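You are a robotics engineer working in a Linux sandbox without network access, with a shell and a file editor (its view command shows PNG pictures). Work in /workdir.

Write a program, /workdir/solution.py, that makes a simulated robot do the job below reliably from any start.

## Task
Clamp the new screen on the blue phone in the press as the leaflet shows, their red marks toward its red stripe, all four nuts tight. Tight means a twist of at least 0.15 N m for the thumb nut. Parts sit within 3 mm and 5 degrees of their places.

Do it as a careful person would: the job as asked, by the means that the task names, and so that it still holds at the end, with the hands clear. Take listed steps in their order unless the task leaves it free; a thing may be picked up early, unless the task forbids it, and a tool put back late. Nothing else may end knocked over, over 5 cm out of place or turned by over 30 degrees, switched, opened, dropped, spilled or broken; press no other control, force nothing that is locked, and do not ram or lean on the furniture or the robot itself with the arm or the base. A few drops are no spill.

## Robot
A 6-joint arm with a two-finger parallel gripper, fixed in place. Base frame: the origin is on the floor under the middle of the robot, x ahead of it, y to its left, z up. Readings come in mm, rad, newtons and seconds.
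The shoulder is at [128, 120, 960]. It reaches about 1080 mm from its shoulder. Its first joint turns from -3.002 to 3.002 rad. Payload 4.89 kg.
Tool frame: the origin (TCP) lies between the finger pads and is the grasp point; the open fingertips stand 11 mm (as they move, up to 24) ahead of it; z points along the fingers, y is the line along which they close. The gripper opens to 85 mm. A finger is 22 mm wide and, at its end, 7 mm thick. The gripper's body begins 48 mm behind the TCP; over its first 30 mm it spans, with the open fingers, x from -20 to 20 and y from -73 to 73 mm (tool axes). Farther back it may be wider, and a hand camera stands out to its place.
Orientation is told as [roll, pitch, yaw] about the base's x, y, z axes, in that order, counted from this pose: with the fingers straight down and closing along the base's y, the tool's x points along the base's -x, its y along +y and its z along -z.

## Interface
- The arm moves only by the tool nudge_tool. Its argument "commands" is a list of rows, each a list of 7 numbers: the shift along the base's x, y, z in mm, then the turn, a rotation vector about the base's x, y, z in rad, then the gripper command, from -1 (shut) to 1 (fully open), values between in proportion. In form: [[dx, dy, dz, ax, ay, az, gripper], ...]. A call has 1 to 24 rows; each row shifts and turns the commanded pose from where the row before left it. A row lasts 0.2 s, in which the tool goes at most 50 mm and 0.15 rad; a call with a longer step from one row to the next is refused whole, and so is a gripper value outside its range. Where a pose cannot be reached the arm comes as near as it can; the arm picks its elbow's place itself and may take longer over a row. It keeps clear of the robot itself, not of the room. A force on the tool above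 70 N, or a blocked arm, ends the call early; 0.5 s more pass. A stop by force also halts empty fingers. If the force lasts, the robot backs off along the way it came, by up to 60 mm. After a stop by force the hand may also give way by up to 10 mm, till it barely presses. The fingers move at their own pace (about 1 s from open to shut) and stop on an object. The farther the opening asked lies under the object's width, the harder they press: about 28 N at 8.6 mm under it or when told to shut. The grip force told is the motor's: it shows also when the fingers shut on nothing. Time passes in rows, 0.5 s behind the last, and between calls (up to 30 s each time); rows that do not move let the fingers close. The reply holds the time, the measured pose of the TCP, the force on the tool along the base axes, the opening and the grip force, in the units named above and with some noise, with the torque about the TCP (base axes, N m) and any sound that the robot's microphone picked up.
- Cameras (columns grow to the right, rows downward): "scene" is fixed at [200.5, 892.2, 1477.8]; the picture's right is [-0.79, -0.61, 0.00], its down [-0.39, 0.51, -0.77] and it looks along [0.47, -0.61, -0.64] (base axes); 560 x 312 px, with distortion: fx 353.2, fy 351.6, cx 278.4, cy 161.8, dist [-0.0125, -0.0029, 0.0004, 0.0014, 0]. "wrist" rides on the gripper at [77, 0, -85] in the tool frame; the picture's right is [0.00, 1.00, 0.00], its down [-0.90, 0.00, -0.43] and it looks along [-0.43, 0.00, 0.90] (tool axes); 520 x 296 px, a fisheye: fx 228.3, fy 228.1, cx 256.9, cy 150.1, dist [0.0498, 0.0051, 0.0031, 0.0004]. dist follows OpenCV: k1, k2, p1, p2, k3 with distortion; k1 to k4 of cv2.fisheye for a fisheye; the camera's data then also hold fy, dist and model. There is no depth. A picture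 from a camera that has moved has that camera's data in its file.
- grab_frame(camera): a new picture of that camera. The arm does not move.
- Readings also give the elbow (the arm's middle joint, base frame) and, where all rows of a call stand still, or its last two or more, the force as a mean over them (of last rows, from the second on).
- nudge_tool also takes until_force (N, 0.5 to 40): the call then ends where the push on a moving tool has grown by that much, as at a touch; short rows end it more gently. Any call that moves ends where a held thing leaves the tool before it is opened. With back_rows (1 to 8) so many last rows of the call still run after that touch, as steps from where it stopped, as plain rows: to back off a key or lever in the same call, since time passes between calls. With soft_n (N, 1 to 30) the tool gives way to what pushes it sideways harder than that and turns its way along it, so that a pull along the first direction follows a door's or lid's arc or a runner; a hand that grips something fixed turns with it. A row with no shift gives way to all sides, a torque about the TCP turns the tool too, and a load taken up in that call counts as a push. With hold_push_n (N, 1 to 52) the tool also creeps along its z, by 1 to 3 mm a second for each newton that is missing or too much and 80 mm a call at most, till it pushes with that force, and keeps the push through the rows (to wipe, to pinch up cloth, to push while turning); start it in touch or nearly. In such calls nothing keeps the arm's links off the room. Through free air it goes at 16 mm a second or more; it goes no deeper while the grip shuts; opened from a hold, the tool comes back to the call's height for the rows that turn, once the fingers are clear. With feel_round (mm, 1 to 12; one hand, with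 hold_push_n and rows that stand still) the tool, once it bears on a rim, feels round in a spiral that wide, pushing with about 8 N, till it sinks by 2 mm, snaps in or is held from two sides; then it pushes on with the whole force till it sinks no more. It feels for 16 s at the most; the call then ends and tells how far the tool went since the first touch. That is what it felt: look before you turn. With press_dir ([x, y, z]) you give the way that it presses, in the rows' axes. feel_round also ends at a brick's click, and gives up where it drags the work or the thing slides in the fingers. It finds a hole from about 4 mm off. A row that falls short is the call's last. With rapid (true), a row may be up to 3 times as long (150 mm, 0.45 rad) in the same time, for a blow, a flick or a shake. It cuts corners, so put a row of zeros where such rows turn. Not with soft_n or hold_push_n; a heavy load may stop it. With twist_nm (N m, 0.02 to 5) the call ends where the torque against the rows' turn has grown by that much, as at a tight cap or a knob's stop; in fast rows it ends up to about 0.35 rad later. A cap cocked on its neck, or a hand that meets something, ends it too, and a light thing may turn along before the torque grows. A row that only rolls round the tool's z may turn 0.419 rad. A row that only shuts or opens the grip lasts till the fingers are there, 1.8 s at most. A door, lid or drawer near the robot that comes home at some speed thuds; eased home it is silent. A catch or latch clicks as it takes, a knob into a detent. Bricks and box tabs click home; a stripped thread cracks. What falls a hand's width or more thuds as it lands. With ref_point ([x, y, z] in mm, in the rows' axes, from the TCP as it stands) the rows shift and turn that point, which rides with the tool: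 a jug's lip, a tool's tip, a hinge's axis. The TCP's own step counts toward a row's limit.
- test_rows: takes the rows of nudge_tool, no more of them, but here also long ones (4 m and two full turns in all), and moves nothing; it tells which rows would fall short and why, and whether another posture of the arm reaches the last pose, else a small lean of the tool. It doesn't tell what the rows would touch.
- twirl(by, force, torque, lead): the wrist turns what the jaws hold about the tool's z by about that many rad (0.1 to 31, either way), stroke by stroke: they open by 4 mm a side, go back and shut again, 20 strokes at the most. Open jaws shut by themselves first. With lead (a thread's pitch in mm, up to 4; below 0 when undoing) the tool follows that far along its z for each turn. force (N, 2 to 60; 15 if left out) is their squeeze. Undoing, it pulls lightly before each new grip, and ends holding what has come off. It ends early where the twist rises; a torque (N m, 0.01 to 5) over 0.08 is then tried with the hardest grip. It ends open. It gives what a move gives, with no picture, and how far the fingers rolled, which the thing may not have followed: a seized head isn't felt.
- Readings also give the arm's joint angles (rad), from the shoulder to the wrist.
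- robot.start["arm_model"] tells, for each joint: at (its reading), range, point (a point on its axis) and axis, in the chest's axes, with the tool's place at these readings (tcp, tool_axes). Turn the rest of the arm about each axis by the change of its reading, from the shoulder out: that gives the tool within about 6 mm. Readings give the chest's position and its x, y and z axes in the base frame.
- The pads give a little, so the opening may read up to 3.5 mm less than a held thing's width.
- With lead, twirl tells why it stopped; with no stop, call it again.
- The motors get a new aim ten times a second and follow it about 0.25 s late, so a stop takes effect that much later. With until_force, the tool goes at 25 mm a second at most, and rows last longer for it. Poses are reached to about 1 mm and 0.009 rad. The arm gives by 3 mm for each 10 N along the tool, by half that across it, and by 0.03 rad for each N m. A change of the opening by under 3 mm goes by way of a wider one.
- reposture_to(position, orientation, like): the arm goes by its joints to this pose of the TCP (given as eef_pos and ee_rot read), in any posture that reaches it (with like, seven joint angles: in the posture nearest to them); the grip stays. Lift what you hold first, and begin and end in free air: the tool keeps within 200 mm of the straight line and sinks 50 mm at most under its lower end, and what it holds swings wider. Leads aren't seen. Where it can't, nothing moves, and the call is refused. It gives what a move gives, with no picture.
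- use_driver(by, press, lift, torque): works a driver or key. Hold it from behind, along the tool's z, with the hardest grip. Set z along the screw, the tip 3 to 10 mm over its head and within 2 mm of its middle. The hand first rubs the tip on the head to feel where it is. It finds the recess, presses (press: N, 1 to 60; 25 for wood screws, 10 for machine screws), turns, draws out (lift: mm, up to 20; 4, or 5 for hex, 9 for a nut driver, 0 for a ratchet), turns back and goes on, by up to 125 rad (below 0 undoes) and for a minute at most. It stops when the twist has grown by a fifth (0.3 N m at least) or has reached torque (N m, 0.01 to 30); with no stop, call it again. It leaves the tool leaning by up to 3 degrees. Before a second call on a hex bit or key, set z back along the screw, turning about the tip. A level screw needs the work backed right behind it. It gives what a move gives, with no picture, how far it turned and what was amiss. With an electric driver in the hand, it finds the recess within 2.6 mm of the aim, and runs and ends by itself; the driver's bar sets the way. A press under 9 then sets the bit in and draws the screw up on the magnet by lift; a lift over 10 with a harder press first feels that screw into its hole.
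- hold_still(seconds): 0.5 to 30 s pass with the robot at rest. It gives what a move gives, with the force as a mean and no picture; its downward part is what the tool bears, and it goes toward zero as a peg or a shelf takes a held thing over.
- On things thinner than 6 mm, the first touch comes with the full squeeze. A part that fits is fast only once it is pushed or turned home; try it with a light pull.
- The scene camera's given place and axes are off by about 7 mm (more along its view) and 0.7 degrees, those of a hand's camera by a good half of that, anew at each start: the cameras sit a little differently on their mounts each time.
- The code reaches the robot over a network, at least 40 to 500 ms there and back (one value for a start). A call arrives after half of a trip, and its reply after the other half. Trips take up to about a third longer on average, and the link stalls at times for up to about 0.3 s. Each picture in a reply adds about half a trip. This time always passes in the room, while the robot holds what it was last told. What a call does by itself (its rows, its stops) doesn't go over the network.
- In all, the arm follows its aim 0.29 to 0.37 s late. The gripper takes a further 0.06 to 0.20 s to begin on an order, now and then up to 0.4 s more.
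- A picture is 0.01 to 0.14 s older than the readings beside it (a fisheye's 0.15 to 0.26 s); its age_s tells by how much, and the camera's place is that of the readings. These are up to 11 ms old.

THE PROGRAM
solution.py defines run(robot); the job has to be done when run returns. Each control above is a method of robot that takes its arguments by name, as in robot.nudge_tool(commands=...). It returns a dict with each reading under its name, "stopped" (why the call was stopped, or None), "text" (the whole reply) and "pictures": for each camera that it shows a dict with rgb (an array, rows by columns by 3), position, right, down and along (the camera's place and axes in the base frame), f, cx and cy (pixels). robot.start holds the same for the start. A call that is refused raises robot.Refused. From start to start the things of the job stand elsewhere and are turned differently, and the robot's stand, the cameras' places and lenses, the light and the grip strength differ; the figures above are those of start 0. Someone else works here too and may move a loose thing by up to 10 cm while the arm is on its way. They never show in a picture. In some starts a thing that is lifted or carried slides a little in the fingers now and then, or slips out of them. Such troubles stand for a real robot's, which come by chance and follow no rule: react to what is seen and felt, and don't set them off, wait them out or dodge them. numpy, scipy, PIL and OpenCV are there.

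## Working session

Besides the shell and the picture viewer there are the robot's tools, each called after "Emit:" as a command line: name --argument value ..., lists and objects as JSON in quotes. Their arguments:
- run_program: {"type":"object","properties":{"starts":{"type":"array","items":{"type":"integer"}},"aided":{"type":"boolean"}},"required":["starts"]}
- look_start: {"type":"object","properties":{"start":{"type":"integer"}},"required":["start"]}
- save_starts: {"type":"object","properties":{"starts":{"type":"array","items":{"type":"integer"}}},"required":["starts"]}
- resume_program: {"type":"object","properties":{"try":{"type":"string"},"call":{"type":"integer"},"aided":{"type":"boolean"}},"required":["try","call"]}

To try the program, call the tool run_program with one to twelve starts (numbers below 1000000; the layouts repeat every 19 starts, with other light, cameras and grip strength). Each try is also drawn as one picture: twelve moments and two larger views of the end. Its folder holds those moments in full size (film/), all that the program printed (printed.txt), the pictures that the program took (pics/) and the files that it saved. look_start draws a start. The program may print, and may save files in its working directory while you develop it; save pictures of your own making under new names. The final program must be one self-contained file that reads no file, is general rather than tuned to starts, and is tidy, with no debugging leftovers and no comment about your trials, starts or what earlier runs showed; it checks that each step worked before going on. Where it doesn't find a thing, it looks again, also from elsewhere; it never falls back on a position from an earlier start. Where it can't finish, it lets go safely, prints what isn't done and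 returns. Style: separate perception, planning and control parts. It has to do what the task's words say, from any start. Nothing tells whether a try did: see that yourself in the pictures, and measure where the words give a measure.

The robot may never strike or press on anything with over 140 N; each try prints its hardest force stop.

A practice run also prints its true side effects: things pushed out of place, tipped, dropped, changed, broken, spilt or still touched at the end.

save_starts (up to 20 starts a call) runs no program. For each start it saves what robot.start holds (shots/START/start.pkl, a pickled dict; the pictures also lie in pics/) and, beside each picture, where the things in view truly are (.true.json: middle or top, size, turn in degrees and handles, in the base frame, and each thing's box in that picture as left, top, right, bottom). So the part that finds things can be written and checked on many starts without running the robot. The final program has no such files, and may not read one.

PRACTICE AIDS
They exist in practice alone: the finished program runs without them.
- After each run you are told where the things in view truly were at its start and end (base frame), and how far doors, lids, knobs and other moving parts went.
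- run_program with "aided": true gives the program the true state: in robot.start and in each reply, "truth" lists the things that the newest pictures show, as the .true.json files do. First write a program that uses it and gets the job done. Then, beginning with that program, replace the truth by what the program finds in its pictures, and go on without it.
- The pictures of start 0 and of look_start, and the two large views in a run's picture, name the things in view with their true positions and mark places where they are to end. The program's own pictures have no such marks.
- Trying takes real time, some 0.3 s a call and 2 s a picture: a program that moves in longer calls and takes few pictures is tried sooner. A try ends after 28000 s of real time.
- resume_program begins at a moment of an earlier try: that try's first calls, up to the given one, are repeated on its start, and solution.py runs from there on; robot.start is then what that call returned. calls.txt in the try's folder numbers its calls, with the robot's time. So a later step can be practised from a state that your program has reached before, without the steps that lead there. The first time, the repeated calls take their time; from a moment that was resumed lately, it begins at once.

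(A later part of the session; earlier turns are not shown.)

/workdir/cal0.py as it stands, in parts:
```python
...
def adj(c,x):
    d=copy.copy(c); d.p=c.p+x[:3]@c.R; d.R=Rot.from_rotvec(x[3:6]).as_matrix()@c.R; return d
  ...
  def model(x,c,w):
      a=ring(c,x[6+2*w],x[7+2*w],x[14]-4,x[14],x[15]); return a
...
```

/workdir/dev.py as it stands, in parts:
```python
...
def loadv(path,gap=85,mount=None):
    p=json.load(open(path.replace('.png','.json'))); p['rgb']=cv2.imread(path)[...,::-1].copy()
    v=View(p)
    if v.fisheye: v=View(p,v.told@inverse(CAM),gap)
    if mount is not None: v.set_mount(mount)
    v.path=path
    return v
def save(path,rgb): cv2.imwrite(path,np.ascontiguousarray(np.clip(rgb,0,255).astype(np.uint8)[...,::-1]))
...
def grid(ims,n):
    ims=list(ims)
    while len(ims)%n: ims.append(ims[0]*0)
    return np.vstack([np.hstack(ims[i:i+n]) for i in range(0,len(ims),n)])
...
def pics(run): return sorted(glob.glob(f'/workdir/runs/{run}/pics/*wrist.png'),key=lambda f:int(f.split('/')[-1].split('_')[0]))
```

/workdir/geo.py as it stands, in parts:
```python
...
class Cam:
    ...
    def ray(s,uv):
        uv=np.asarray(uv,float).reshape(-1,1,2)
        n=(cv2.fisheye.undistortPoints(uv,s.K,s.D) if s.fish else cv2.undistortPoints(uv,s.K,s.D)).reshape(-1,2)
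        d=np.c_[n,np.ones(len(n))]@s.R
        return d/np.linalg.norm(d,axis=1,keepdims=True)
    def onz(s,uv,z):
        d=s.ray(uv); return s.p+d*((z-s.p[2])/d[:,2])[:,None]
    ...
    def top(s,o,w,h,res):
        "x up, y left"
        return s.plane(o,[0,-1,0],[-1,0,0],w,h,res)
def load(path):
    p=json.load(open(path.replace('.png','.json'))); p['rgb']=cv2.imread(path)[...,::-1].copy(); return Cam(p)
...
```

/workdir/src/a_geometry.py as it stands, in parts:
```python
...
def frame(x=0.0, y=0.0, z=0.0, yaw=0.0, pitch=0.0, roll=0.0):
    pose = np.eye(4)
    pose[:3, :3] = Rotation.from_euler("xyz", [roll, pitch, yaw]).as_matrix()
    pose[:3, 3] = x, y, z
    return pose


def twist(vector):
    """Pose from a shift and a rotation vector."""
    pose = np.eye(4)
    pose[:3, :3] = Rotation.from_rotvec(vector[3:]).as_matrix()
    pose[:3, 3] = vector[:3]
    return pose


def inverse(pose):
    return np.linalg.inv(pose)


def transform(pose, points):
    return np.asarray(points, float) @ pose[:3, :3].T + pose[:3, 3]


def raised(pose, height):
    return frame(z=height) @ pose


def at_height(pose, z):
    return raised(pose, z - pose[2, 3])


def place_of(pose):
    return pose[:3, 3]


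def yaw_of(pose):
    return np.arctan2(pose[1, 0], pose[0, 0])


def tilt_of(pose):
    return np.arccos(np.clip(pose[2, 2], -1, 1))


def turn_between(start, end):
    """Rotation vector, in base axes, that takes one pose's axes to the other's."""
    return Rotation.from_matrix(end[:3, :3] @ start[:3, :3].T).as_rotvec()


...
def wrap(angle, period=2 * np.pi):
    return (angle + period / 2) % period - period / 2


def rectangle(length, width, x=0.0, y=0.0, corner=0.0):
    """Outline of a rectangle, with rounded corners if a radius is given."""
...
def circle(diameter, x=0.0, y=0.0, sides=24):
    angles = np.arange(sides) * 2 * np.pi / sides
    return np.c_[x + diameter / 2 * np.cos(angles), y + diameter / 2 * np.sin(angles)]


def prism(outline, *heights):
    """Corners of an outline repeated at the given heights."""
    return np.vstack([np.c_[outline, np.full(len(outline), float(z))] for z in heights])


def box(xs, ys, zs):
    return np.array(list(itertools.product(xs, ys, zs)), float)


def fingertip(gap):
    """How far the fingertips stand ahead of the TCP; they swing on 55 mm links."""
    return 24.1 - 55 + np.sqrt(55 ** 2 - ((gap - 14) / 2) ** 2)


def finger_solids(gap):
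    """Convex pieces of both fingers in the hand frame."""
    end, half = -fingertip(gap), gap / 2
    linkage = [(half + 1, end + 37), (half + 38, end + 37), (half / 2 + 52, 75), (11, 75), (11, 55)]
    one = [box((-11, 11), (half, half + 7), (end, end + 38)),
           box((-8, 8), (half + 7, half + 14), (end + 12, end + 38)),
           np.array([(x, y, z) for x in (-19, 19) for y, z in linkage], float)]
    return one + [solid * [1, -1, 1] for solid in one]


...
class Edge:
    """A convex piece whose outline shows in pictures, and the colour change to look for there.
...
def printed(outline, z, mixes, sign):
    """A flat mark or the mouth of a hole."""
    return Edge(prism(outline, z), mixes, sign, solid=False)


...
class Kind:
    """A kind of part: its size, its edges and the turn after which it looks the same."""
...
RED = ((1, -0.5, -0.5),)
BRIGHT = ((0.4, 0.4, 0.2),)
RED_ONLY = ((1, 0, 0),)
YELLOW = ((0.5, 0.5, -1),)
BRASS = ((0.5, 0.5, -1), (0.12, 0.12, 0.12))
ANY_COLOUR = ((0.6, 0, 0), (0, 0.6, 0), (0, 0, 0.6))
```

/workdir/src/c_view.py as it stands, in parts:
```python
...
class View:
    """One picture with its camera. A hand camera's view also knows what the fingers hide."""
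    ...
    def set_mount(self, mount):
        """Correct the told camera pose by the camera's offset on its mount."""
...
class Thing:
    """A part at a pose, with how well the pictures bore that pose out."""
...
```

View /workdir/v/a.png

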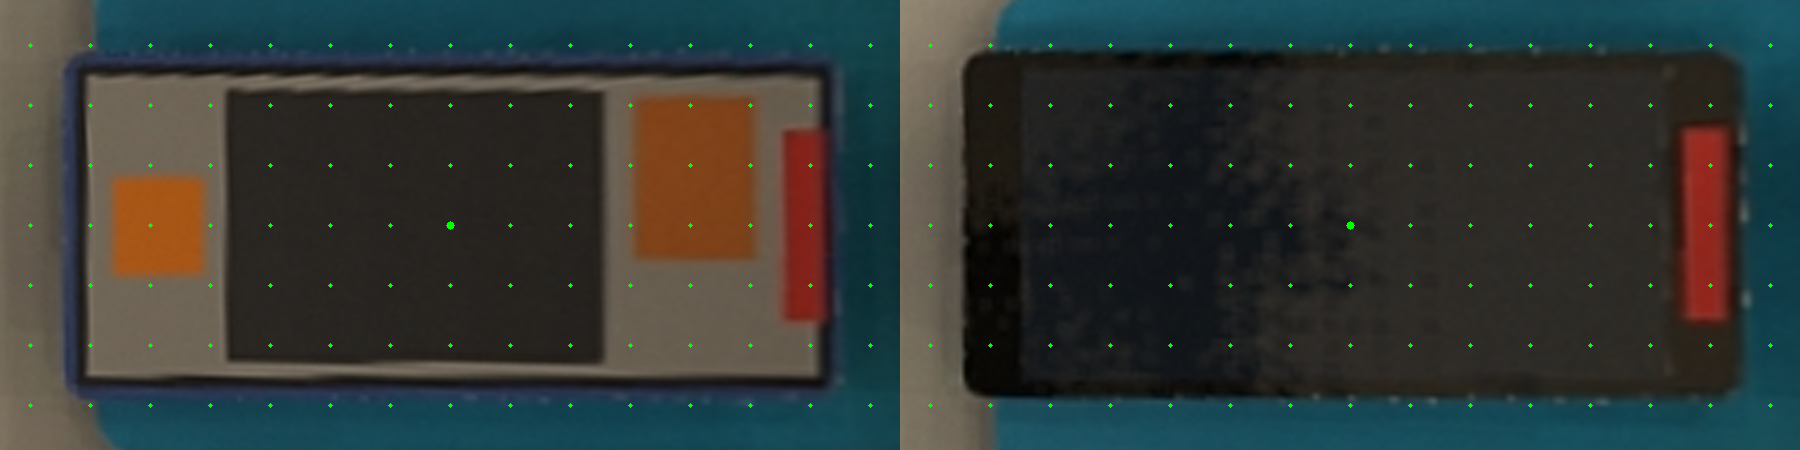

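```bash
cd /workdir; python3 - <<'E'
s=open('src/a_geometry.py').read()
s=s.replace("linkage = [(half + 1, end + 37), (half + 38, end + 37), (half / 2 + 52, 75), (11, 75), (11, 55)]","linkage = [(half + 2, end + 38), (half + 32, end + 44), (half / 3 + 54, 75), (13, 75), (13, 60)]")
open('src/a_geometry.py','w').write(s)
E
cat > src/b_parts.py <<'E'

SLAB = rectangle(130, 58, corner=4)
RED_MARK = rectangle(7.5, 32, 59)
STOP_HOLE = -6.0
STOP_FIN = np.array([(x, y, z) for y in (-0.5, 13) for x, z in ((1, 16), (-1, 16), (-0.3, 18.6), (-2, 18.6))])
NUT_WHEEL = np.vstack([prism(circle(25.2), 6, 15), prism(circle(23.6), 16)])
BAR_HOLE = 48.0

# A corner stop's hole is in its (-x, -y) corner and its notch opens toward (+x, +y).
STOP = Kind("corner stop", (26, 26, 19), [
    Edge(box((-13, 1), (-13, 13), (0, 16.2)), RED, 1),
    Edge(box((-13, 13), (-13, 1), (0, 16.2)), RED, 1),
    Edge(STOP_FIN, RED, 1),
    Edge(STOP_FIN[:, [1, 0, 2]], RED, 1),
    printed(rectangle(6.5, 6.5, STOP_HOLE, STOP_HOLE), 16.2, RED_ONLY, -1)])
# The phone and the screen have their red marks toward +x.
PHONE = Kind("blue phone", (130, 58, 8), [
    printed(RED_MARK, 8, RED, 1),
    printed(rectangle(122, 50), 8, BRIGHT, 1),
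    printed(rectangle(63, 45, -6.4), 8, BRIGHT, -1),
    printed(rectangle(15.4, 16.2, -49.3), 8, RED, 1),
    printed(rectangle(20, 27, 40.1, 8), 8, RED, 1)])
SCREEN = Kind("new screen", (130, 58, 2), [
    printed(RED_MARK, 2, RED, 1),
    Edge(prism(SLAB, 0, 2), ANY_COLOUR)])
PAD = Kind("yellow rubber pad", (130, 58, 5), [Edge(prism(SLAB, 0, 5), YELLOW, 1)], np.pi)
PLATE = Kind("pressure plate", (130, 58, 8), [Edge(prism(SLAB, 0, 8), ANY_COLOUR)], np.pi)
BAR = Kind("clamp bar", (116, 20, 9), [
    Edge(prism(rectangle(116, 19.8), 0, 9), BRIGHT, -1),
    printed(circle(7, BAR_HOLE, sides=12), 9, BRIGHT, -1),
    printed(circle(7, -BAR_HOLE, sides=12), 9, BRIGHT, -1)], np.pi)
WASHER = Kind("nylon washer", (18, 18, 4), [
    Edge(prism(circle(18), 0.6, 3.8), RED_ONLY, 1),
    printed(circle(6.7, sides=12), 3.8, RED_ONLY, -1)], 0)
NUT = Kind("thumb nut", (26, 26, 16), [
    Edge(NUT_WHEEL, BRASS),
    printed(circle(6.2, sides=12), 16, RED_ONLY, -1)], 0)

# The press's frame lies in the middle of its top face, with x toward the red stripe.
PRESS = Kind("press", (200, 130, 12), [
    printed(rectangle(9, 44, 90.5), 0, RED, 1),
    Edge(prism(rectangle(199.8, 129.7, corner=6), -0.2), BRIGHT)])
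PEG = (72.7, 36.8)
PEG_HEIGHT = 9.0
STUD = (30.0, 48.0)
STUD_HEIGHT = 42.0
E
cat > src/m_arm.py <<'E'


# ======================================================================================
# Control: the arm
# ======================================================================================


class Arm:
    """Moves to absolute poses through the robot's relative rows, and takes pictures."""

    def __init__(self, robot):
        self.robot = robot
        self.reading = robot.start
        self.aim = self.pose
        self.opening = 85.0
        self.mount = np.zeros(6)

    @property
    def pose(self):
        roll, pitch, yaw = self.reading["ee_rot"]
        return frame(*self.reading["eef_pos"], yaw, pitch, roll)

    @property
    def gap(self):
        return self.reading["finger_gap"]

    def path(self, target, step, turn_step=0.12):
        """Poses from the aim to the target; the wrist turns the way that its joint allows."""
        joints = self.reading["joint angles"]
        ends = np.array([np.r_[place_of(pose), Rotation.from_matrix(pose[:3, :3]).as_euler("xyz")[::-1]]
                         for pose in (self.aim, target)])
        wound = joints[0] - joints[-1]
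        ends[0, 3] = wound + wrap(ends[0, 3] - wound)
        change = ends[1] - ends[0]
        count = int(np.ceil(max(np.linalg.norm(change[:3]) / step, np.abs(change[3:]).sum() / turn_step, 1)))
        shares = np.linspace(0, 1, count + 1)
        if step > 15 and count > 1:
            shares = np.r_[0, shares[1] / 3, shares[1:-1], 1 - shares[1] / 3, 1]
        return [frame(*(ends[0] + share * change)) for share in shares]

    def rows(self, poses):
        grip = float(np.clip(self.opening / 42.5 - 1, -1, 1))
        return [[*map(float, place_of(end) - place_of(start)), *map(float, turn_between(start, end)), grip]
                for start, end in zip(poses, poses[1:])]

    def move(self, target, step=40.0, **options):
        """Go straight to the target. Returns why the move was stopped, or None."""
        poses = self.path(target, step)
        for first in range(0, len(poses) - 1, 24):
            part = poses[first:first + 25]
            self.reading = self.robot.nudge_tool(commands=self.rows(part), **options)
            self.aim = part[-1]
            if self.reading["stopped"]:
                self.aim = self.pose
                break
        return self.reading["stopped"]

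    def stay(self, count=1, **options):
        self.reading = self.robot.nudge_tool(commands=self.rows([self.aim] * (count + 1)), **options)

    def set_opening(self, opening):
        self.opening = opening
        self.stay()

    def rest(self, seconds=0.5):
        self.reading = self.robot.hold_still(seconds=seconds)

    def look(self):
        self.rest()
        view = View(self.robot.grab_frame(camera="wrist")["pictures"]["wrist"], self.pose, self.gap)
        view.set_mount(self.mount)
        return view
E
cat > xlib.py <<'E'
np.set_printoptions(suppress=True,linewidth=170,precision=2)
def log(a,m=''):
    l=a.reading; print(m,'t',l['t'],l['eef_pos'],l['ee_rot'],'F',l.get('mean force',l['ft_force']),l['ft_torque'],'gap',l['finger_gap'],l['finger_force'],(l['stopped'] or '')[:150],{k:v for k,v in l.items() if k not in ('t','eef_pos','ee_rot','ft_force','mean force','ft_torque','finger_gap','finger_force','stopped','text','joint angles','elbow','chest position','chest axes','pictures','truth',"joints allow a turn about the tool's z of")} or '')
def show(t): return '%s %s yaw %.2f tilt %.2f sup %.2f seen %.2f'%(t.kind.name,place_of(t.pose),np.degrees(yaw_of(t.pose)),np.degrees(tilt_of(t.pose)),t.support,t.share_seen)
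r=np.radians
MOUNT0=np.array([-2.3,3.0,0.55,r(.22),r(.44),r(-.2)])
PR=frame(718.1,404.25,752)
def xpick(a,part,grasp,width,high=860):
    h=part@grasp
    a.opening=width+12
    a.move(at_height(a.aim,high)); a.move(at_height(h,high)); a.move(raised(h,15)); a.move(h,5); a.rest(); log(a,'down')
    inhand=inverse(a.pose)@part
    a.set_opening(0); a.rest(); log(a,'shut')
    a.move(raised(h,15),5); a.move(at_height(h,high)); 
    return inhand
def xsee(a,kind,inhand):
    v=a.look(); log(a,'held'); t=Thing(kind,a.pose@inhand); fit([t],[v],(2,2,1,0,.05,.03),axes=a.pose)
    n=inverse(a.pose)@t.pose
    print('  expected',show(Thing(kind,inhand)),'\n  seen',show(Thing(kind,n,t.support,t.share_seen)))
    return n
E
cat > x1.py <<'E'
def run(robot):
    a=Arm(robot); a.mount=MOUNT0
    a.move(frame(650,250,950))
    stops=[(frame(659.9,220.6,740,r(104.6)),(-1,-1)),(frame(570.65,459.3,740,r(5.8)),(1,1)),(frame(599.9,140.6,740,r(-10.5)),(-1,1)),(frame(877,146.7,740,r(.3)),(1,-1))]
    for n,(part,(sx,sy)) in enumerate(stops):
        yaw={(-1,-1):0,(1,-1):90,(1,1):180,(-1,1):-90}[sx,sy]
        goal=PR@frame(sx*PEG[0],sy*PEG[1],0,r(yaw))@frame(6,6,0)
        gy=[0,0,90,-90][n]
        gy=[0,0,90,-90][n]
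        grasp=frame(*((-4,0) if gy==0 else (0,-4)),fingertip(26)+3,r(gy))
        if n==1: goal=PR@frame(-PEG[0],PEG[1],0,r(-90))@frame(6,6,0); grasp=frame(0,-4,fingertip(26)+3,r(90))
        if n==2: goal=PR@frame(PEG[0],PEG[1],0,r(180))@frame(6,6,0); grasp=frame(0,-4,fingertip(26)+3,r(-90))
        ih=xpick(a,part,grasp,26); ih[1,3]=0
        seen=xsee(a,STOP,ih)
        h=goal@inverse(ih); h=frame(*place_of(h),yaw_of(h))
        print('goal',place_of(h),np.degrees(yaw_of(h)))
        if n==3: h=frame(2,1,0)@h
        a.move(at_height(h,860)); a.move(raised(h,14)); a.look(); log(a,'over')
        if n==0:
            for k in range(9):
                a.move(raised(a.aim,-2),2); a.rest(); log(a,'step')
        elif n==1:
            a.move(raised(h,-3),2,until_force=6); log(a,'touch')
            a.stay(8,hold_push_n=25); log(a,'push'); a.aim=a.pose
        else:
            a.move(raised(h,-3),2,until_force=4); log(a,'touch')
            a.stay(4,hold_push_n=20,feel_round=4); log(a,'feel'); a.aim=a.pose
        a.look()
        if n in(0,1):
            for k in range(3):
                a.move(raised(a.aim,1.5),2); a.rest(); log(a,'pull')
            a.move(raised(h,-3),2,until_force=20); log(a,'touch')
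        a.set_opening(34); log(a,'open'); a.move(raised(a.aim,20),10); a.opening=85; a.move(at_height(a.aim,840))
    for y in (0,90,-90):
        a.move(frame(718,404,840,r(y))); a.look()
E
cat > mk.sh <<'E'
#!/bin/bash
cd /workdir; if [ -n "$1" ]; then cat src/[a-z]_*.py xlib.py $1 > solution.py; else cat src/[a-z]_*.py > solution.py; fi; python3 -m py_compile solution.py
E
chmod +x mk.sh; ./mk.sh x1.py
```

```text
(no output)
```

Emit:
run_program --starts '[0]'

```text
start 0: the program ran to its end; ended at 190 s after 131 calls; force stops 0; side effects: none; picture: runs/006_start0/film.png
truly, at the start (base frame, mm): blue phone middle [630.0, 542.0, 756.0], turned -91.0 degrees; new screen middle [633.0, 634.0, 753.0], turned -91.0 degrees; yellow rubber pad middle [784.0, 538.0, 754.0], turned -91.0 degrees; pressure plate middle [786.0, 630.0, 756.0], turned -91.0 degrees; clamp bar middle [784.0, 217.0, 744.0], turned -97.0 degrees; clamp bar middle [831.0, 245.0, 744.0], turned -93.0 degrees; corner stop middle [571.0, 460.0, 749.0], turned 6.0 degrees; nylon washer middle [723.0, 296.0, 754.0], turned -90.0 degrees; corner stop middle [878.0, 147.0, 749.0], turned 0.0 degrees; nylon washer middle [723.0, 250.0, 754.0], turned -90.0 degrees; corner stop middle [660.0, 221.0, 749.0], turned 105.0 degrees; nylon washer middle [723.0, 204.0, 754.0], turned -90.0 degrees; corner stop middle [600.0, 141.0, 749.0], turned -10.0 degrees; nylon washer middle [723.0, 158.0, 754.0], turned -90.0 degrees; thumb nut middle [603.0, 282.0, 748.0], turned -27.0 degrees; thumb nut middle [595.0, 375.0, 748.0], turned -81.0 degrees
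truly, at the end (base frame, mm): blue phone middle [630.0, 542.0, 756.0], turned -91.0 degrees; new screen middle [633.0, 634.0, 753.0], turned -91.0 degrees; yellow rubber pad middle [782.0, 540.0, 754.0], turned -90.0 degrees; pressure plate middle [786.0, 630.0, 756.0], turned -92.0 degrees; clamp bar middle [784.0, 217.0, 744.0], turned -97.0 degrees; clamp bar middle [825.0, 246.0, 744.0], turned -87.0 degrees; corner stop middle [655.0, 434.0, 765.0], turned -86.0 degrees; nylon washer middle [723.0, 296.0, 754.0], turned -90.0 degrees; corner stop middle [785.0, 375.0, 761.0], turned 90.0 degrees; nylon washer middle [723.0, 250.0, 754.0], turned -90.0 degrees; corner stop middle [652.0, 375.0, 761.0], turned 0.0 degrees; nylon washer middle [723.0, 204.0, 754.0], turned -90.0 degrees; corner stop middle [784.0, 435.0, 761.0], turned 180.0 degrees; thumb nut middle [603.0, 282.0, 748.0], turned -27.0 degrees; thumb nut middle [595.0, 375.0, 748.0], turned -81.0 degrees; thumb nut middle [579.0, 229.0, 748.0], turned 159.0 degrees
7, 0.003, 1.562] F [-0.3, 0.8, 0.4] [-0.02, 0.01, -0.03] gap 26.0 28.0 stopped in row 6: the force on the tool changed by as much as was asked; the commanded pose now lies on the row's line, as far along as the tool got {'stopped in row 6': "the force on the tool changed by as much as was asked; the commanded pose now lies on the row's line, as far along as the tool got"}
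feel t 132.7 [784.0, 440.8, 779.8] [-0.007, 0.007, 1.562] F [-0.67, -0.22, 7.64] [0.06, 0.03, -0.03] gap 26.0 28.0 stopped in row 4: it sank and bears again, or is held from two sides; the commanded pose is now the measured one {'the tool went since the first touch': [0.6, 3.6, -9.9], 'stopped in row 4': 'it sank and bears again, or is held from two sides; the commanded pose is now the measured one'}
open t 135.2 [784.1, 441.2, 779.0] [-0.009, 0.007, 1.562] F [-0.11, -0.22, 0.03] [-0.01, -0.02, 0.01] gap 34.3 0.1  
down t 150.9 [876.4, 144.8, 766.4] [-0.002, 0.0, -1.564] F [-0.04, -0.16, 0.03] [0.01, 0.01, 0.04] gap 38.1 0.0  
shut t 153.3 [876.4, 144.8, 766.5] [-0.002, 0.0, -1.564] F [-0.14, -0.2, 0.33] [0.01, 0.0, 0.0] gap 26.1 27.8  
held t 157.3 [876.1, 143.3, 859.3] [-0.002, 0.0, -1.564] F [0.0, 0.41, -0.08] [-0.06, 0.0, 0.01] gap 26.1 27.8  
  expected corner stop [ -1.9   0.  -26.4] yaw 89.91 tilt 0.11 sup 0.00 seen 0.00 
  seen corner stop [ -1.26   0.43 -26.82] yaw 89.77 tilt 0.54 sup 0.48 seen 0.59
goal [786.7  373.51 778.4 ] 0.08940084153923183
over t 164.0 [787.7, 375.4, 792.4] [0.002, -0.004, 0.001] F [0.07, 0.24, -0.24] [-0.04, -0.01, -0.01] gap 26.1 27.4  
touch t 165.8 [787.4, 374.9, 786.4] [0.0, -0.004, 0.001] F [-1.3, -1.0, -0.2] [0.0, 0.01, -0.01] gap 26.1 27.6 stopped in row 6: the force on the tool changed by as much as was asked; the commanded pose now lies on the row's line, as far along as the tool got {'stopped in row 6': "the force on the tool changed by as much as was asked; the commanded pose now lies on the row's line, as far along as the tool got"}
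feel t 168.8 [787.1, 375.1, 778.5] [-0.005, -0.005, -0.002] F [-2.9, -1.07, 8.86] [0.04, -0.01, 0.01] gap 26.1 27.6 stopped in row 4: it sank and bears again, or is held from two sides; the commanded pose is now the measured one {'the tool went since the first touch': [-0.5, -0.3, -8.1], 'stopped in row 4': 'it sank and bears again, or is held from two sides; the commanded pose is now the measured one'}
open t 171.1 [787.1, 375.0, 777.6] [-0.005, -0.005, 0.0] F [-0.34, 0.15, 0.77] [0.0, 0.02, -0.02] gap 34.2 0.0
```

```bash
cd /workdir; sed -i "s/if k not in ('t',/if not k.startswith('stopped') and k not in ('t',/; s/\[:150\]/[:90]/" xlib.py; head -48 runs/006_start0/printed.txt | cut -c1-150; cat > m4.py <<'E'
from dev import *
fs=pics('006_start0')[1:]
print(len(fs))
ims=[cv2.resize(loadv(f).rgb[110:,130:390][::-1,::-1],None,fx=1.6,fy=1.6,interpolation=cv2.INTER_CUBIC) for f in fs[:12]]
save('v/a.png',grid(ims,3))
E
python3 m4.py
```

```text
down t 14.2 [660.6, 216.6, 766.6] [0.003, -0.002, 1.827] F [0.05, -0.02, 0.11] [0.03, -0.02, 0.0] gap 38.6 0.2  
shut t 16.6 [660.6, 216.6, 766.6] [0.003, -0.002, 1.827] F [0.02, -0.03, -0.07] [0.02, -0.02, 0.02] gap 26.0 27.3  
held t 20.5 [662.5, 216.9, 858.2] [0.003, -0.002, 1.827] F [0.02, -0.1, -0.22] [-0.01, 0.0, 0.0] gap 26.0 28.3  
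  expected corner stop [  3.99   0.   -26.61] yaw -0.08 tilt 0.21 sup 0.00 seen 0.00 
  seen corner stop [  5.2    0.01 -27.81] yaw -0.04 tilt 0.54 sup 1.00 seen 0.58
goal [647.35 373.36 778.6 ] 0.07938917040140268
over t 27.6 [648.3, 372.9, 792.3] [0.0, 0.0, 0.005] F [0.13, 0.11, -0.09] [0.0, 0.01, 0.01] gap 26.0 27.6  
step t 29.8 [648.3, 372.9, 789.4] [0.0, 0.0, 0.005] F [0.17, 0.1, -0.15] [-0.02, 0.01, 0.03] gap 26.0 27.8  
step t 31.8 [648.6, 372.7, 788.7] [0.0, 0.0, 0.005] F [-0.33, -0.19, 2.32] [0.01, -0.02, -0.02] gap 26.0 27.6  
step t 33.7 [648.7, 372.8, 788.6] [0.0, 0.0, 0.005] F [-1.67, -0.32, 6.62] [-0.06, 0.04, 0.0] gap 26.0 28.0  
step t 35.7 [648.9, 372.8, 788.6] [-0.002, 0.0, 0.005] F [-2.04, -0.72, 10.87] [-0.08, 0.07, 0.0] gap 26.0 27.6  
step t 37.7 [649.1, 373.2, 788.4] [-0.002, 0.0, 0.005] F [-2.32, -0.67, 15.16] [-0.09, 0.1, 0.02] gap 26.0 28.3  
step t 39.7 [649.3, 373.1, 788.4] [0.0, -0.004, 0.005] F [-1.84, -0.28, 18.67] [-0.09, 0.12, -0.04] gap 26.0 27.9  
step t 41.7 [649.6, 373.4, 788.2] [0.0, -0.004, 0.005] F [-2.21, -0.32, 22.74] [-0.06, 0.16, -0.03] gap 26.0 27.8  
step t 43.7 [650.1, 373.5, 787.9] [0.0, -0.004, 0.005] F [-2.49, -0.17, 24.4] [-0.15, 0.2, 0.0] gap 26.0 27.9  
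step t 45.7 [650.9, 373.2, 787.1] [0.002, -0.007, 0.005] F [-0.77, 0.75, 26.16] [-0.1, 0.14, 0.0] gap 26.0 27.5  
pull t 48.9 [651.2, 373.3, 787.0] [0.0, -0.007, 0.005] F [0.14, -0.06, 24.02] [-0.14, 0.12, -0.02] gap 26.0 27.5  
pull t 50.9 [651.2, 373.3, 787.1] [0.0, -0.007, 0.005] F [1.27, 0.01, 20.07] [-0.07, 0.05, -0.02] gap 26.0 28.0  
pull t 52.9 [650.7, 373.3, 787.1] [0.0, -0.01, 0.007] F [4.55, -0.25, 15.39] [-0.07, -0.01, 0.01] gap 26.0 27.9  
touch t 54.0 [650.7, 373.4, 787.0] [0.0, -0.007, 0.005] F [-0.5, -1.1, 22.9] [-0.12, 0.13, 0.02] gap 26.0 28.2  
open t 56.0 [650.7, 373.4, 787.2] [0.0, -0.007, 0.005] F [-0.26, -0.15, 0.21] [-0.01, 0.03, -0.02] gap 33.9 0.1  
down t 68.1 [572.6, 456.5, 766.7] [-0.003, 0.0, 1.677] F [0.1, 0.17, -0.16] [-0.02, 0.03, 0.0] gap 37.5 0.1  
shut t 70.5 [572.6, 456.5, 766.7] [-0.003, 0.0, 1.677] F [-0.04, -0.1, 0.22] [0.03, -0.02, -0.02] gap 26.1 27.5  
held t 74.5 [571.9, 454.1, 859.7] [-0.002, 0.0, 1.677] F [0.07, 0.24, -0.07] [-0.01, 0.02, -0.02] gap 26.1 28.2  
  expected corner stop [  2.99   0.   -26.69] yaw -90.29 tilt 0.17 sup 0.00 seen 0.00 
  seen corner stop [  3.78   0.03 -28.15] yaw -89.96 tilt 0.19 sup 0.89 seen 0.54
goal [648.41 435.12 778.69] 0.2850222434390695
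over t 81.2 [648.4, 435.9, 791.6] [0.002, -0.002, 0.007] F [0.19, 0.09, 0.0] [0.01, 0.02, 0.01] gap 26.1 27.4  
touch t 83.0 [649.6, 435.5, 788.6] [0.002, -0.002, 0.007] F [-0.3, 0.2, 0.4] [-0.02, -0.03, 0.02] gap 26.1 27.9 stopped in row 5: the force on the too
push t 85.3 [650.6, 435.6, 788.3] [0.009, -0.004, 0.009] F [-3.85, -2.62, 20.83] [0.08, 0.21, 0.01] gap 26.1 27.4  
pull t 88.5 [651.1, 436.1, 788.4] [0.004, -0.004, 0.008] F [-2.42, -0.83, 21.42] [0.1, 0.21, 0.03] gap 26.1 28.0  
pull t 90.5 [651.4, 436.2, 788.4] [0.004, -0.004, 0.008] F [-2.19, -0.82, 19.96] [0.07, 0.18, 0.05] gap 26.1 27.7  
pull t 92.5 [651.2, 436.3, 788.4] [0.003, -0.007, 0.008] F [1.19, -0.59, 17.11] [0.06, 0.09, -0.05] gap 26.1 27.6  
touch t 94.8 [650.1, 436.1, 782.3] [0.001, 0.0, 0.009] F [-0.3, 0.5, 0.2] [0.03, -0.01, 0.02] gap 26.1 27.6 stopped in row 9: the force on the tool ch
open t 96.0 [650.4, 436.1, 782.8] [-0.008, 0.002, 0.002] F [-0.02, -0.19, 0.21] [-0.04, -0.03, -0.02] gap 34.1 0.1  
down t 108.5 [599.7, 135.7, 767.9] [-0.007, 0.007, -1.756] F [0.01, -0.21, -0.17] [-0.03, 0.03, -0.02] gap 38.4 0.0  
shut t 111.1 [599.7, 135.7, 767.9] [-0.007, 0.007, -1.756] F [0.1, -0.17, -0.06] [0.03, 0.01, 0.02] gap 26.0 27.6  
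held t 115.0 [598.1, 136.3, 861.5] [-0.007, 0.007, -1.756] F [0.11, -0.08, -0.34] [0.0, 0.0, 0.0] gap 26.0 27.8  
  expected corner stop [ -4.66   0.   -27.94] yaw 90.11 tilt 0.57 sup 0.00 seen 0.00 
  seen corner stop [ -4.16   0.68 -28.38] yaw 90.70 tilt 1.66 sup 0.81 seen 0.61
goal [784.61 439.9  779.9 ] 89.88861117502744
over t 125.3 [783.7, 437.1, 794.5] [-0.007, 0.003, 1.562] F [-0.12, 0.11, 0.02] [-0.01, 0.0, 0.01] gap 26.0 28.0  
touch t 127.2 [783.3, 437.2, 789.8] [-0.007, 0.003, 1.562] F [-0.3, 0.8, 0.4] [-0.02, 0.01, -0.03] gap 26.0 28.0 stopped in row 6: the force on the to
feel t 132.7 [784.0, 440.8, 779.8] [-0.007, 0.007, 1.562] F [-0.67, -0.22, 7.64] [0.06, 0.03, -0.03] gap 26.0 28.0 stopped in row 4: it sank and bears
open t 135.2 [784.1, 441.2, 779.0] [-0.009, 0.007, 1.562] F [-0.11, -0.22, 0.03] [-0.01, -0.02, 0.01] gap 34.3 0.1  
down t 150.9 [876.4, 144.8, 766.4] [-0.002, 0.0, -1.564] F [-0.04, -0.16, 0.03] [0.01, 0.01, 0.04] gap 38.1 0.0  
shut t 153.3 [876.4, 144.8, 766.5] [-0.002, 0.0, -1.564] F [-0.14, -0.2, 0.33] [0.01, 0.0, 0.0] gap 26.1 27.8  
held t 157.3 [876.1, 143.3, 859.3] [-0.002, 0.0, -1.564] F [0.0, 0.41, -0.08] [-0.06, 0.0, 0.01] gap 26.1 27.8  
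15
```

View /workdir/v/a.png

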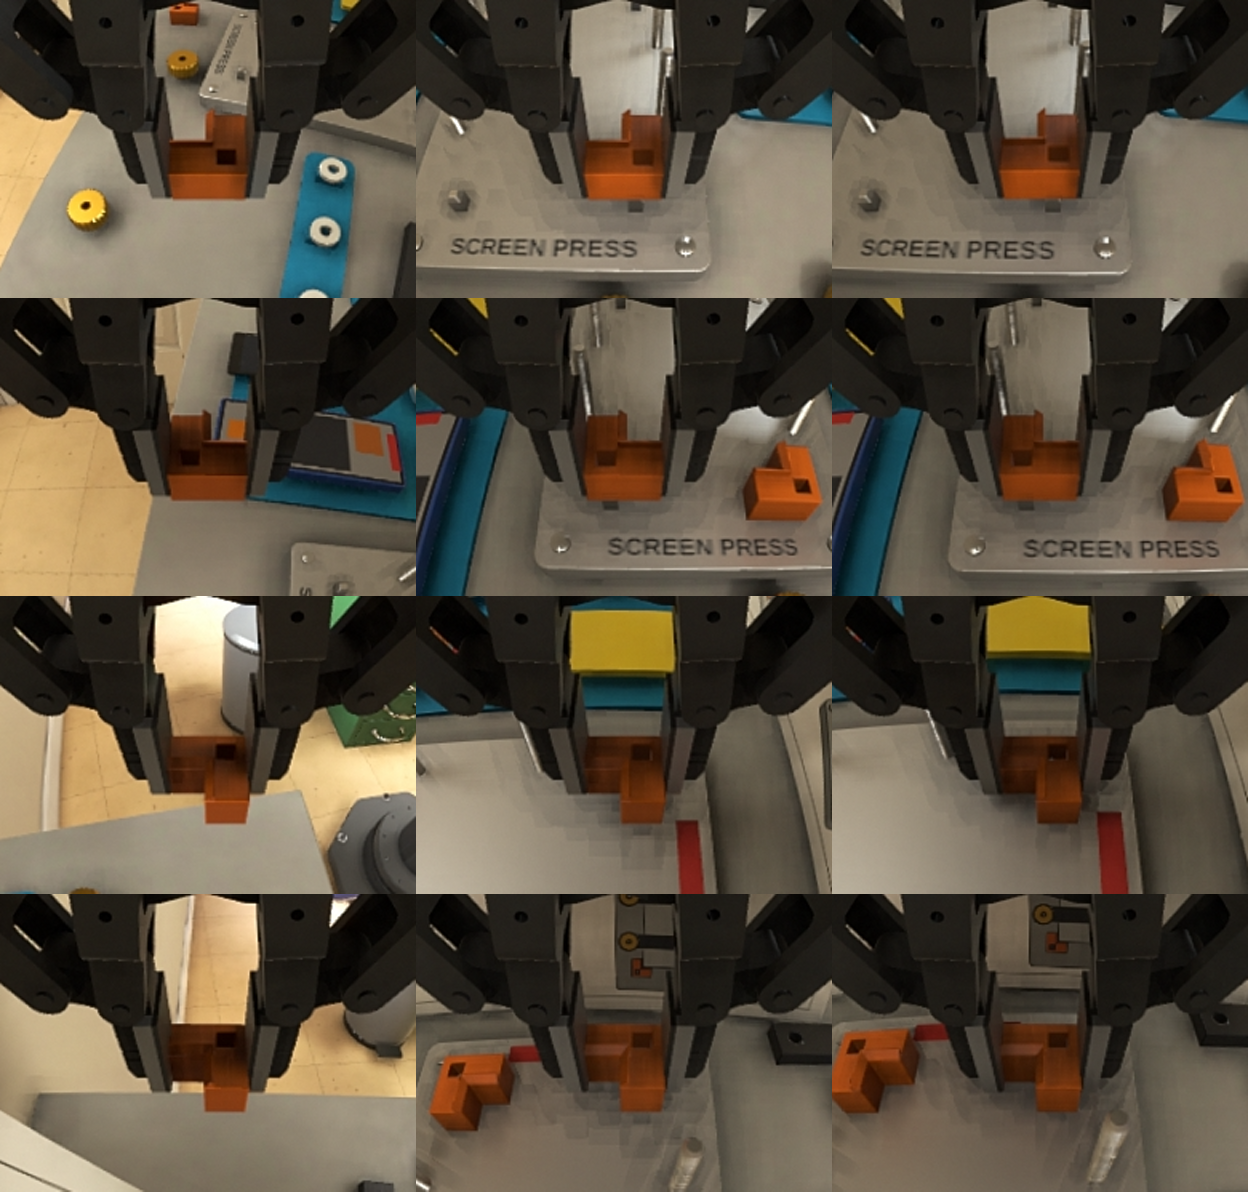

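View /workdir/runs/006_start0/film.png

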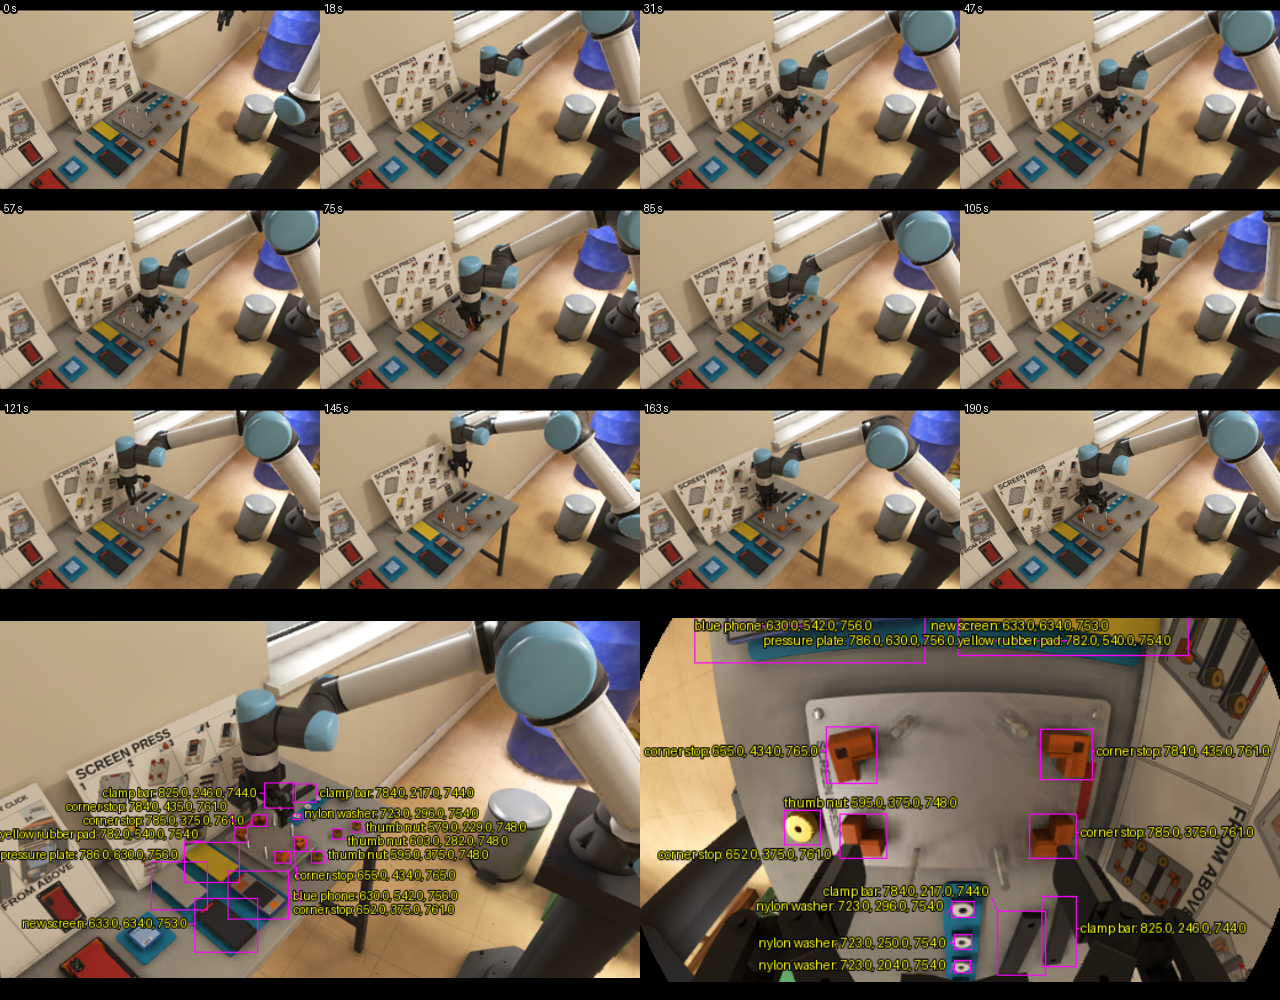

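```bash
cd /workdir; cat > m5.py <<'E'
from geo import *
from cal0 import adj
import glob
x=np.load('x0.npy')
c4=[adj(load(f),x) for f in sorted(glob.glob('runs/004_start0/pics/*wrist.png'))]
def unrot(u,v): return [519-((u+.5)/1.8-.5),295-((v+.5)/1.8-.5)]
def tri(obs):
    A=0;b=0
    for c,uv in obs:
        d=c.ray(uv)[0]; M=np.eye(3)-np.outer(d,d); A=A+M; b=b+M@c.p
    return np.linalg.solve(A,b).round(0)
s=load('shots/0/pics/000_scene.png')
print('bottom right',tri([(c4[3],unrot(712,471)),(c4[2],unrot(1625-936,1279-1066))]),tri([(c4[3],unrot(712,471)),(s,[987/4,398/4+40])]),c4[2].onz(unrot(1625-936,1279-1066),740))
print('bottom left',tri([(c4[3],unrot(192,472)),(s,[572/4,695/4+40])]),c4[2].onz(unrot(1157-936,1283-1066),740))
print('top right',tri([(c4[7],unrot(571,1075-1066)),(c4[6],unrot(1742-936,575-533))]), tri([(c4[6],unrot(1742-936,575-533)),(s,[870/4,50/4+40])]))
print('top left',tri([(c4[5],unrot(85,590-533)),(s,[352/4,298/4+40])]))
print('panel corner',tri([(c4[7],unrot(541,1138-1066)),(c4[3],unrot(718,113))]), tri([(c4[7],unrot(546,1413-1066)),(c4[3],unrot(722,238))]))
save('v/a.png',np.hstack([c4[i].top([800,350,740],700,400,1.) for i in (1,2)]))
E
python3 m5.py
cat > x2.py <<'E'
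def fk(model,q):
    T=np.eye(4); out=[]
    for a,p,ax,qi in zip(model['at'],model['point'],model['axis'],q):
        out.append((transform(T,p),T[:3,:3]@ax))
        T=T@frame(*p)@twist(np.r_[0,0,0,np.array(ax)*(qi-a)])@frame(*-np.array(p))
    return out,transform(T,model['tcp'])
def run(robot):
    a=Arm(robot); rng=np.random.default_rng(0); M=robot.start['arm_model']
    a.move(frame(650,250,950))
    for n in range(12):
        h=frame(*(np.array([720,380,830])+rng.uniform(-1,1,3)*[80,50,8]),rng.choice([0,1.57]))
        a.move(raised(h,50)); a.move(raised(h,8)); a.move(h,4)
        E=[place_of(a.pose)-place_of(h)]
        for k in range(4):
            e=place_of(h)-place_of(a.pose)
            if n%2==0:
                a.move(frame(*e)@a.aim)
            else:
                axes,tcp=fk(M,a.reading['joint angles'])
                J=np.array([np.r_[np.cross(ax,tcp-p),ax] for p,ax in axes[4:6]]).T
                d=J@np.linalg.solve(J[:2],e[:2]); t=a.aim.copy(); t[:3,3]+=d[:3]; t[:3,:3]=Rotation.from_rotvec(d[3:]).as_matrix()@t[:3,:3]
                a.move(t)
            E.append(place_of(a.pose)-place_of(h))
        a.rest(); E.append(place_of(a.pose)-place_of(h))
        for k in range(4):
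            a.move(raised(a.aim,-1.5)); E.append(place_of(a.pose)-place_of(h)+[0,0,1.5*k+1.5])
        print('AB'[n%2],*[' '.join('%4.1f'%x for x in e)+' |' for e in E],a.reading['ee_rot'][:2])
        a.aim=a.aim if n%4<2 else a.aim
E
./mk.sh x2.py
```

```text
bottom right [892. 163. 709.] [775. 287. 866.] [[871.23959107 180.37779853 740.        ]]
bottom left [867. 609. 750.] [[867.02835157 613.74100646 740.        ]]
top right [ 983.  179. 1034.] [ 991.  173. 1039.]
top left [ 972.  615. 1037.]
panel corner [ 961.  194. 1003.] [937. 192. 911.]
```

Emit:
run_program --starts '[0]'

```text
start 0: the program ran to its end; ended at 176 s after 145 calls; force stops 0; side effects: none; picture: runs/007_start0/film.png
truly, at the start (base frame, mm): blue phone middle [630.0, 542.0, 756.0], turned -91.0 degrees; new screen middle [633.0, 634.0, 753.0], turned -91.0 degrees; yellow rubber pad middle [784.0, 538.0, 754.0], turned -91.0 degrees; pressure plate middle [786.0, 630.0, 756.0], turned -91.0 degrees; clamp bar middle [784.0, 217.0, 744.0], turned -97.0 degrees; clamp bar middle [831.0, 245.0, 744.0], turned -93.0 degrees; corner stop middle [571.0, 460.0, 749.0], turned 6.0 degrees; nylon washer middle [723.0, 296.0, 754.0], turned -90.0 degrees; corner stop middle [878.0, 147.0, 749.0], turned 0.0 degrees; nylon washer middle [723.0, 250.0, 754.0], turned -90.0 degrees; corner stop middle [660.0, 221.0, 749.0], turned 105.0 degrees; nylon washer middle [723.0, 204.0, 754.0], turned -90.0 degrees; corner stop middle [600.0, 141.0, 749.0], turned -10.0 degrees; nylon washer middle [723.0, 158.0, 754.0], turned -90.0 degrees; thumb nut middle [603.0, 282.0, 748.0], turned -27.0 degrees; thumb nut middle [595.0, 375.0, 748.0], turned -81.0 degrees
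truly, at the end (base frame, mm): blue phone middle [630.0, 542.0, 756.0], turned -91.0 degrees; new screen middle [633.0, 634.0, 753.0], turned -91.0 degrees; yellow rubber pad middle [784.0, 538.0, 754.0], turned -91.0 degrees; pressure plate middle [786.0, 630.0, 756.0], turned -91.0 degrees; clamp bar middle [784.0, 217.0, 744.0], turned -97.0 degrees; clamp bar middle [831.0, 245.0, 744.0], turned -93.0 degrees; corner stop middle [571.0, 460.0, 749.0], turned 6.0 degrees; nylon washer middle [723.0, 296.0, 754.0], turned -90.0 degrees; nylon washer middle [723.0, 250.0, 754.0], turned -90.0 degrees; corner stop middle [660.0, 221.0, 749.0], turned 105.0 degrees; nylon washer middle [723.0, 204.0, 754.0], turned -90.0 degrees; corner stop middle [600.0, 141.0, 749.0], turned -10.0 degrees; thumb nut middle [603.0, 282.0, 748.0], turned -27.0 degrees; thumb nut middle [595.0, 375.0, 748.0], turned -81.0 degrees; thumb nut middle [579.0, 229.0, 748.0], turned 159.0 degrees; thumb nut middle [673.0, 156.0, 748.0], turned -82.0 degrees
A  0.1  0.0 -0.5 |  0.1  0.0 -0.5 |  0.3  0.0  0.6 |  0.1 -0.2 -0.6 | -0.6  0.8  0.3 | -0.5  0.8  0.3 | -0.3  0.5  0.1 | -0.3  0.6 -0.1 | -0.6  0.7 -0.2 | -0.3  0.5 -0.8 | [0.0, 0.0]
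B -0.3 -0.1 -0.5 |  0.2  0.6 -0.5 |  0.8 -0.2 -0.6 |  0.2 -1.0 -0.6 | -0.9  0.4 -1.3 | -0.9  0.4 -1.2 | -0.7  0.4 -0.7 | -0.7  0.3 -0.2 | -0.7  0.4 -0.5 | -0.8  0.4 -0.5 | [0.0, 0.0]
A -0.3 -0.3 -0.3 |  0.6  0.5 -0.3 | -0.6 -0.2 -0.2 |  0.1 -1.1  1.1 | -0.3  0.5 -0.8 | -0.2  0.4 -0.6 | -0.2  0.6 -0.3 | -0.1  0.5 -0.7 | -0.3  0.4 -0.5 | -0.2  0.6  0.0 | [0.0, 0.0]
B  0.5 -0.0 -0.3 |  0.6 -0.0 -0.4 | -0.8  0.1 -1.5 | -0.2  0.8 -0.9 |  0.3 -0.2 -0.5 |  0.2 -0.1 -0.5 |  0.1 -0.4 -1.3 |  0.3 -0.5 -0.9 |  0.1 -0.4 -0.3 | -0.0 -1.4 -0.9 | [0.0, 0.0]
A  0.2 -0.1  0.3 |  0.1 -0.1  0.2 |  0.1 -0.1  0.2 | -0.5  0.8 -0.7 | -0.0 -0.1  0.2 | -0.0  0.0  0.2 |  0.1 -0.1 -0.3 |  0.1  0.0  0.1 |  0.1  0.1  0.6 | -0.6 -0.2  0.5 | [0.002, -0.002]
B  0.3 -0.2 -0.3 |  0.3 -0.2 -0.2 | -0.3  0.8 -0.1 |  0.5  0.0 -1.2 | -0.1 -0.7 -0.1 | -0.2 -0.8 -0.3 | -1.1  0.4 -0.9 | -0.6 -0.3 -0.7 | -0.8  0.0 -0.8 |  0.0 -0.9 -1.4 | [0.005, 0.002]
A  1.2 -0.2 -0.6 |  1.2  0.1 -0.4 | -1.2  0.3  0.8 | -0.2  0.1 -0.6 | -0.3  0.0 -0.4 | -0.3  0.0 -0.5 |  0.0  0.0  0.0 |  0.1 -0.7  0.1 |  0.4 -0.5  0.0 |  0.4 -0.6  0.5 | [0.0, -0.002]
B  0.9  0.9 -0.1 |  0.0 -0.7 -0.6 | -0.7  0.4 -0.6 |  0.9  0.2 -0.6 |  0.0 -0.5 -0.8 |  0.0 -0.5 -0.8 | -0.1 -0.4 -1.3 |  0.1 -0.5 -1.3 | -0.2 -0.5 -2.0 | -0.8  0.4 -1.6 | [0.002, -0.001]
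A  1.4  1.0 -1.4 | -0.1 -0.3  1.0 | -0.4 -0.4 -0.4 | -0.4 -0.4 -0.3 | -0.4 -0.4 -0.3 | -0.4 -0.4 -0.3 |  0.0  1.2  0.1 |  0.6  0.4 -0.3 | -0.2  1.1  0.2 | -0.3  1.2 -0.0 | [0.002, -0.001]
B -0.5  0.5 -1.1 | -0.5  0.5 -0.9 |  0.9  0.4 -1.0 | -0.5 -0.9 -0.9 |  0.1  0.5 -0.7 |  0.2  0.5 -0.8 |  0.3  0.5 -0.4 |  0.4  0.6 -1.0 | -0.4 -0.1 -1.3 | -0.6  0.1 -1.6 | [-0.002, -0.005]
A  0.1  0.8 -1.7 | -0.2 -0.6 -0.4 | -0.3 -0.2  0.9 |  0.8  0.6 -0.2 | -0.4 -0.3 -0.1 | -0.4 -0.3 -0.1 | -0.3 -0.2  0.1 | -0.2 -0.1 -0.1 | -0.4 -0.5 -0.3 | -0.4 -0.5 -0.4 | [-0.002, -0.005]
B  0.2  0.7 -1.2 | -0.7  0.0 -2.4 |  0.7  0.1 -2.0 | -0.3 -0.3 -2.0 |  0.4  0.2 -1.8 |  0.4  0.2 -1.9 |  0.4  0.2 -2.5 |  0.4  0.2 -2.3 |  0.6  0.2 -1.7 | -0.1  1.0 -2.3 | [-0.002, -0.002]
```

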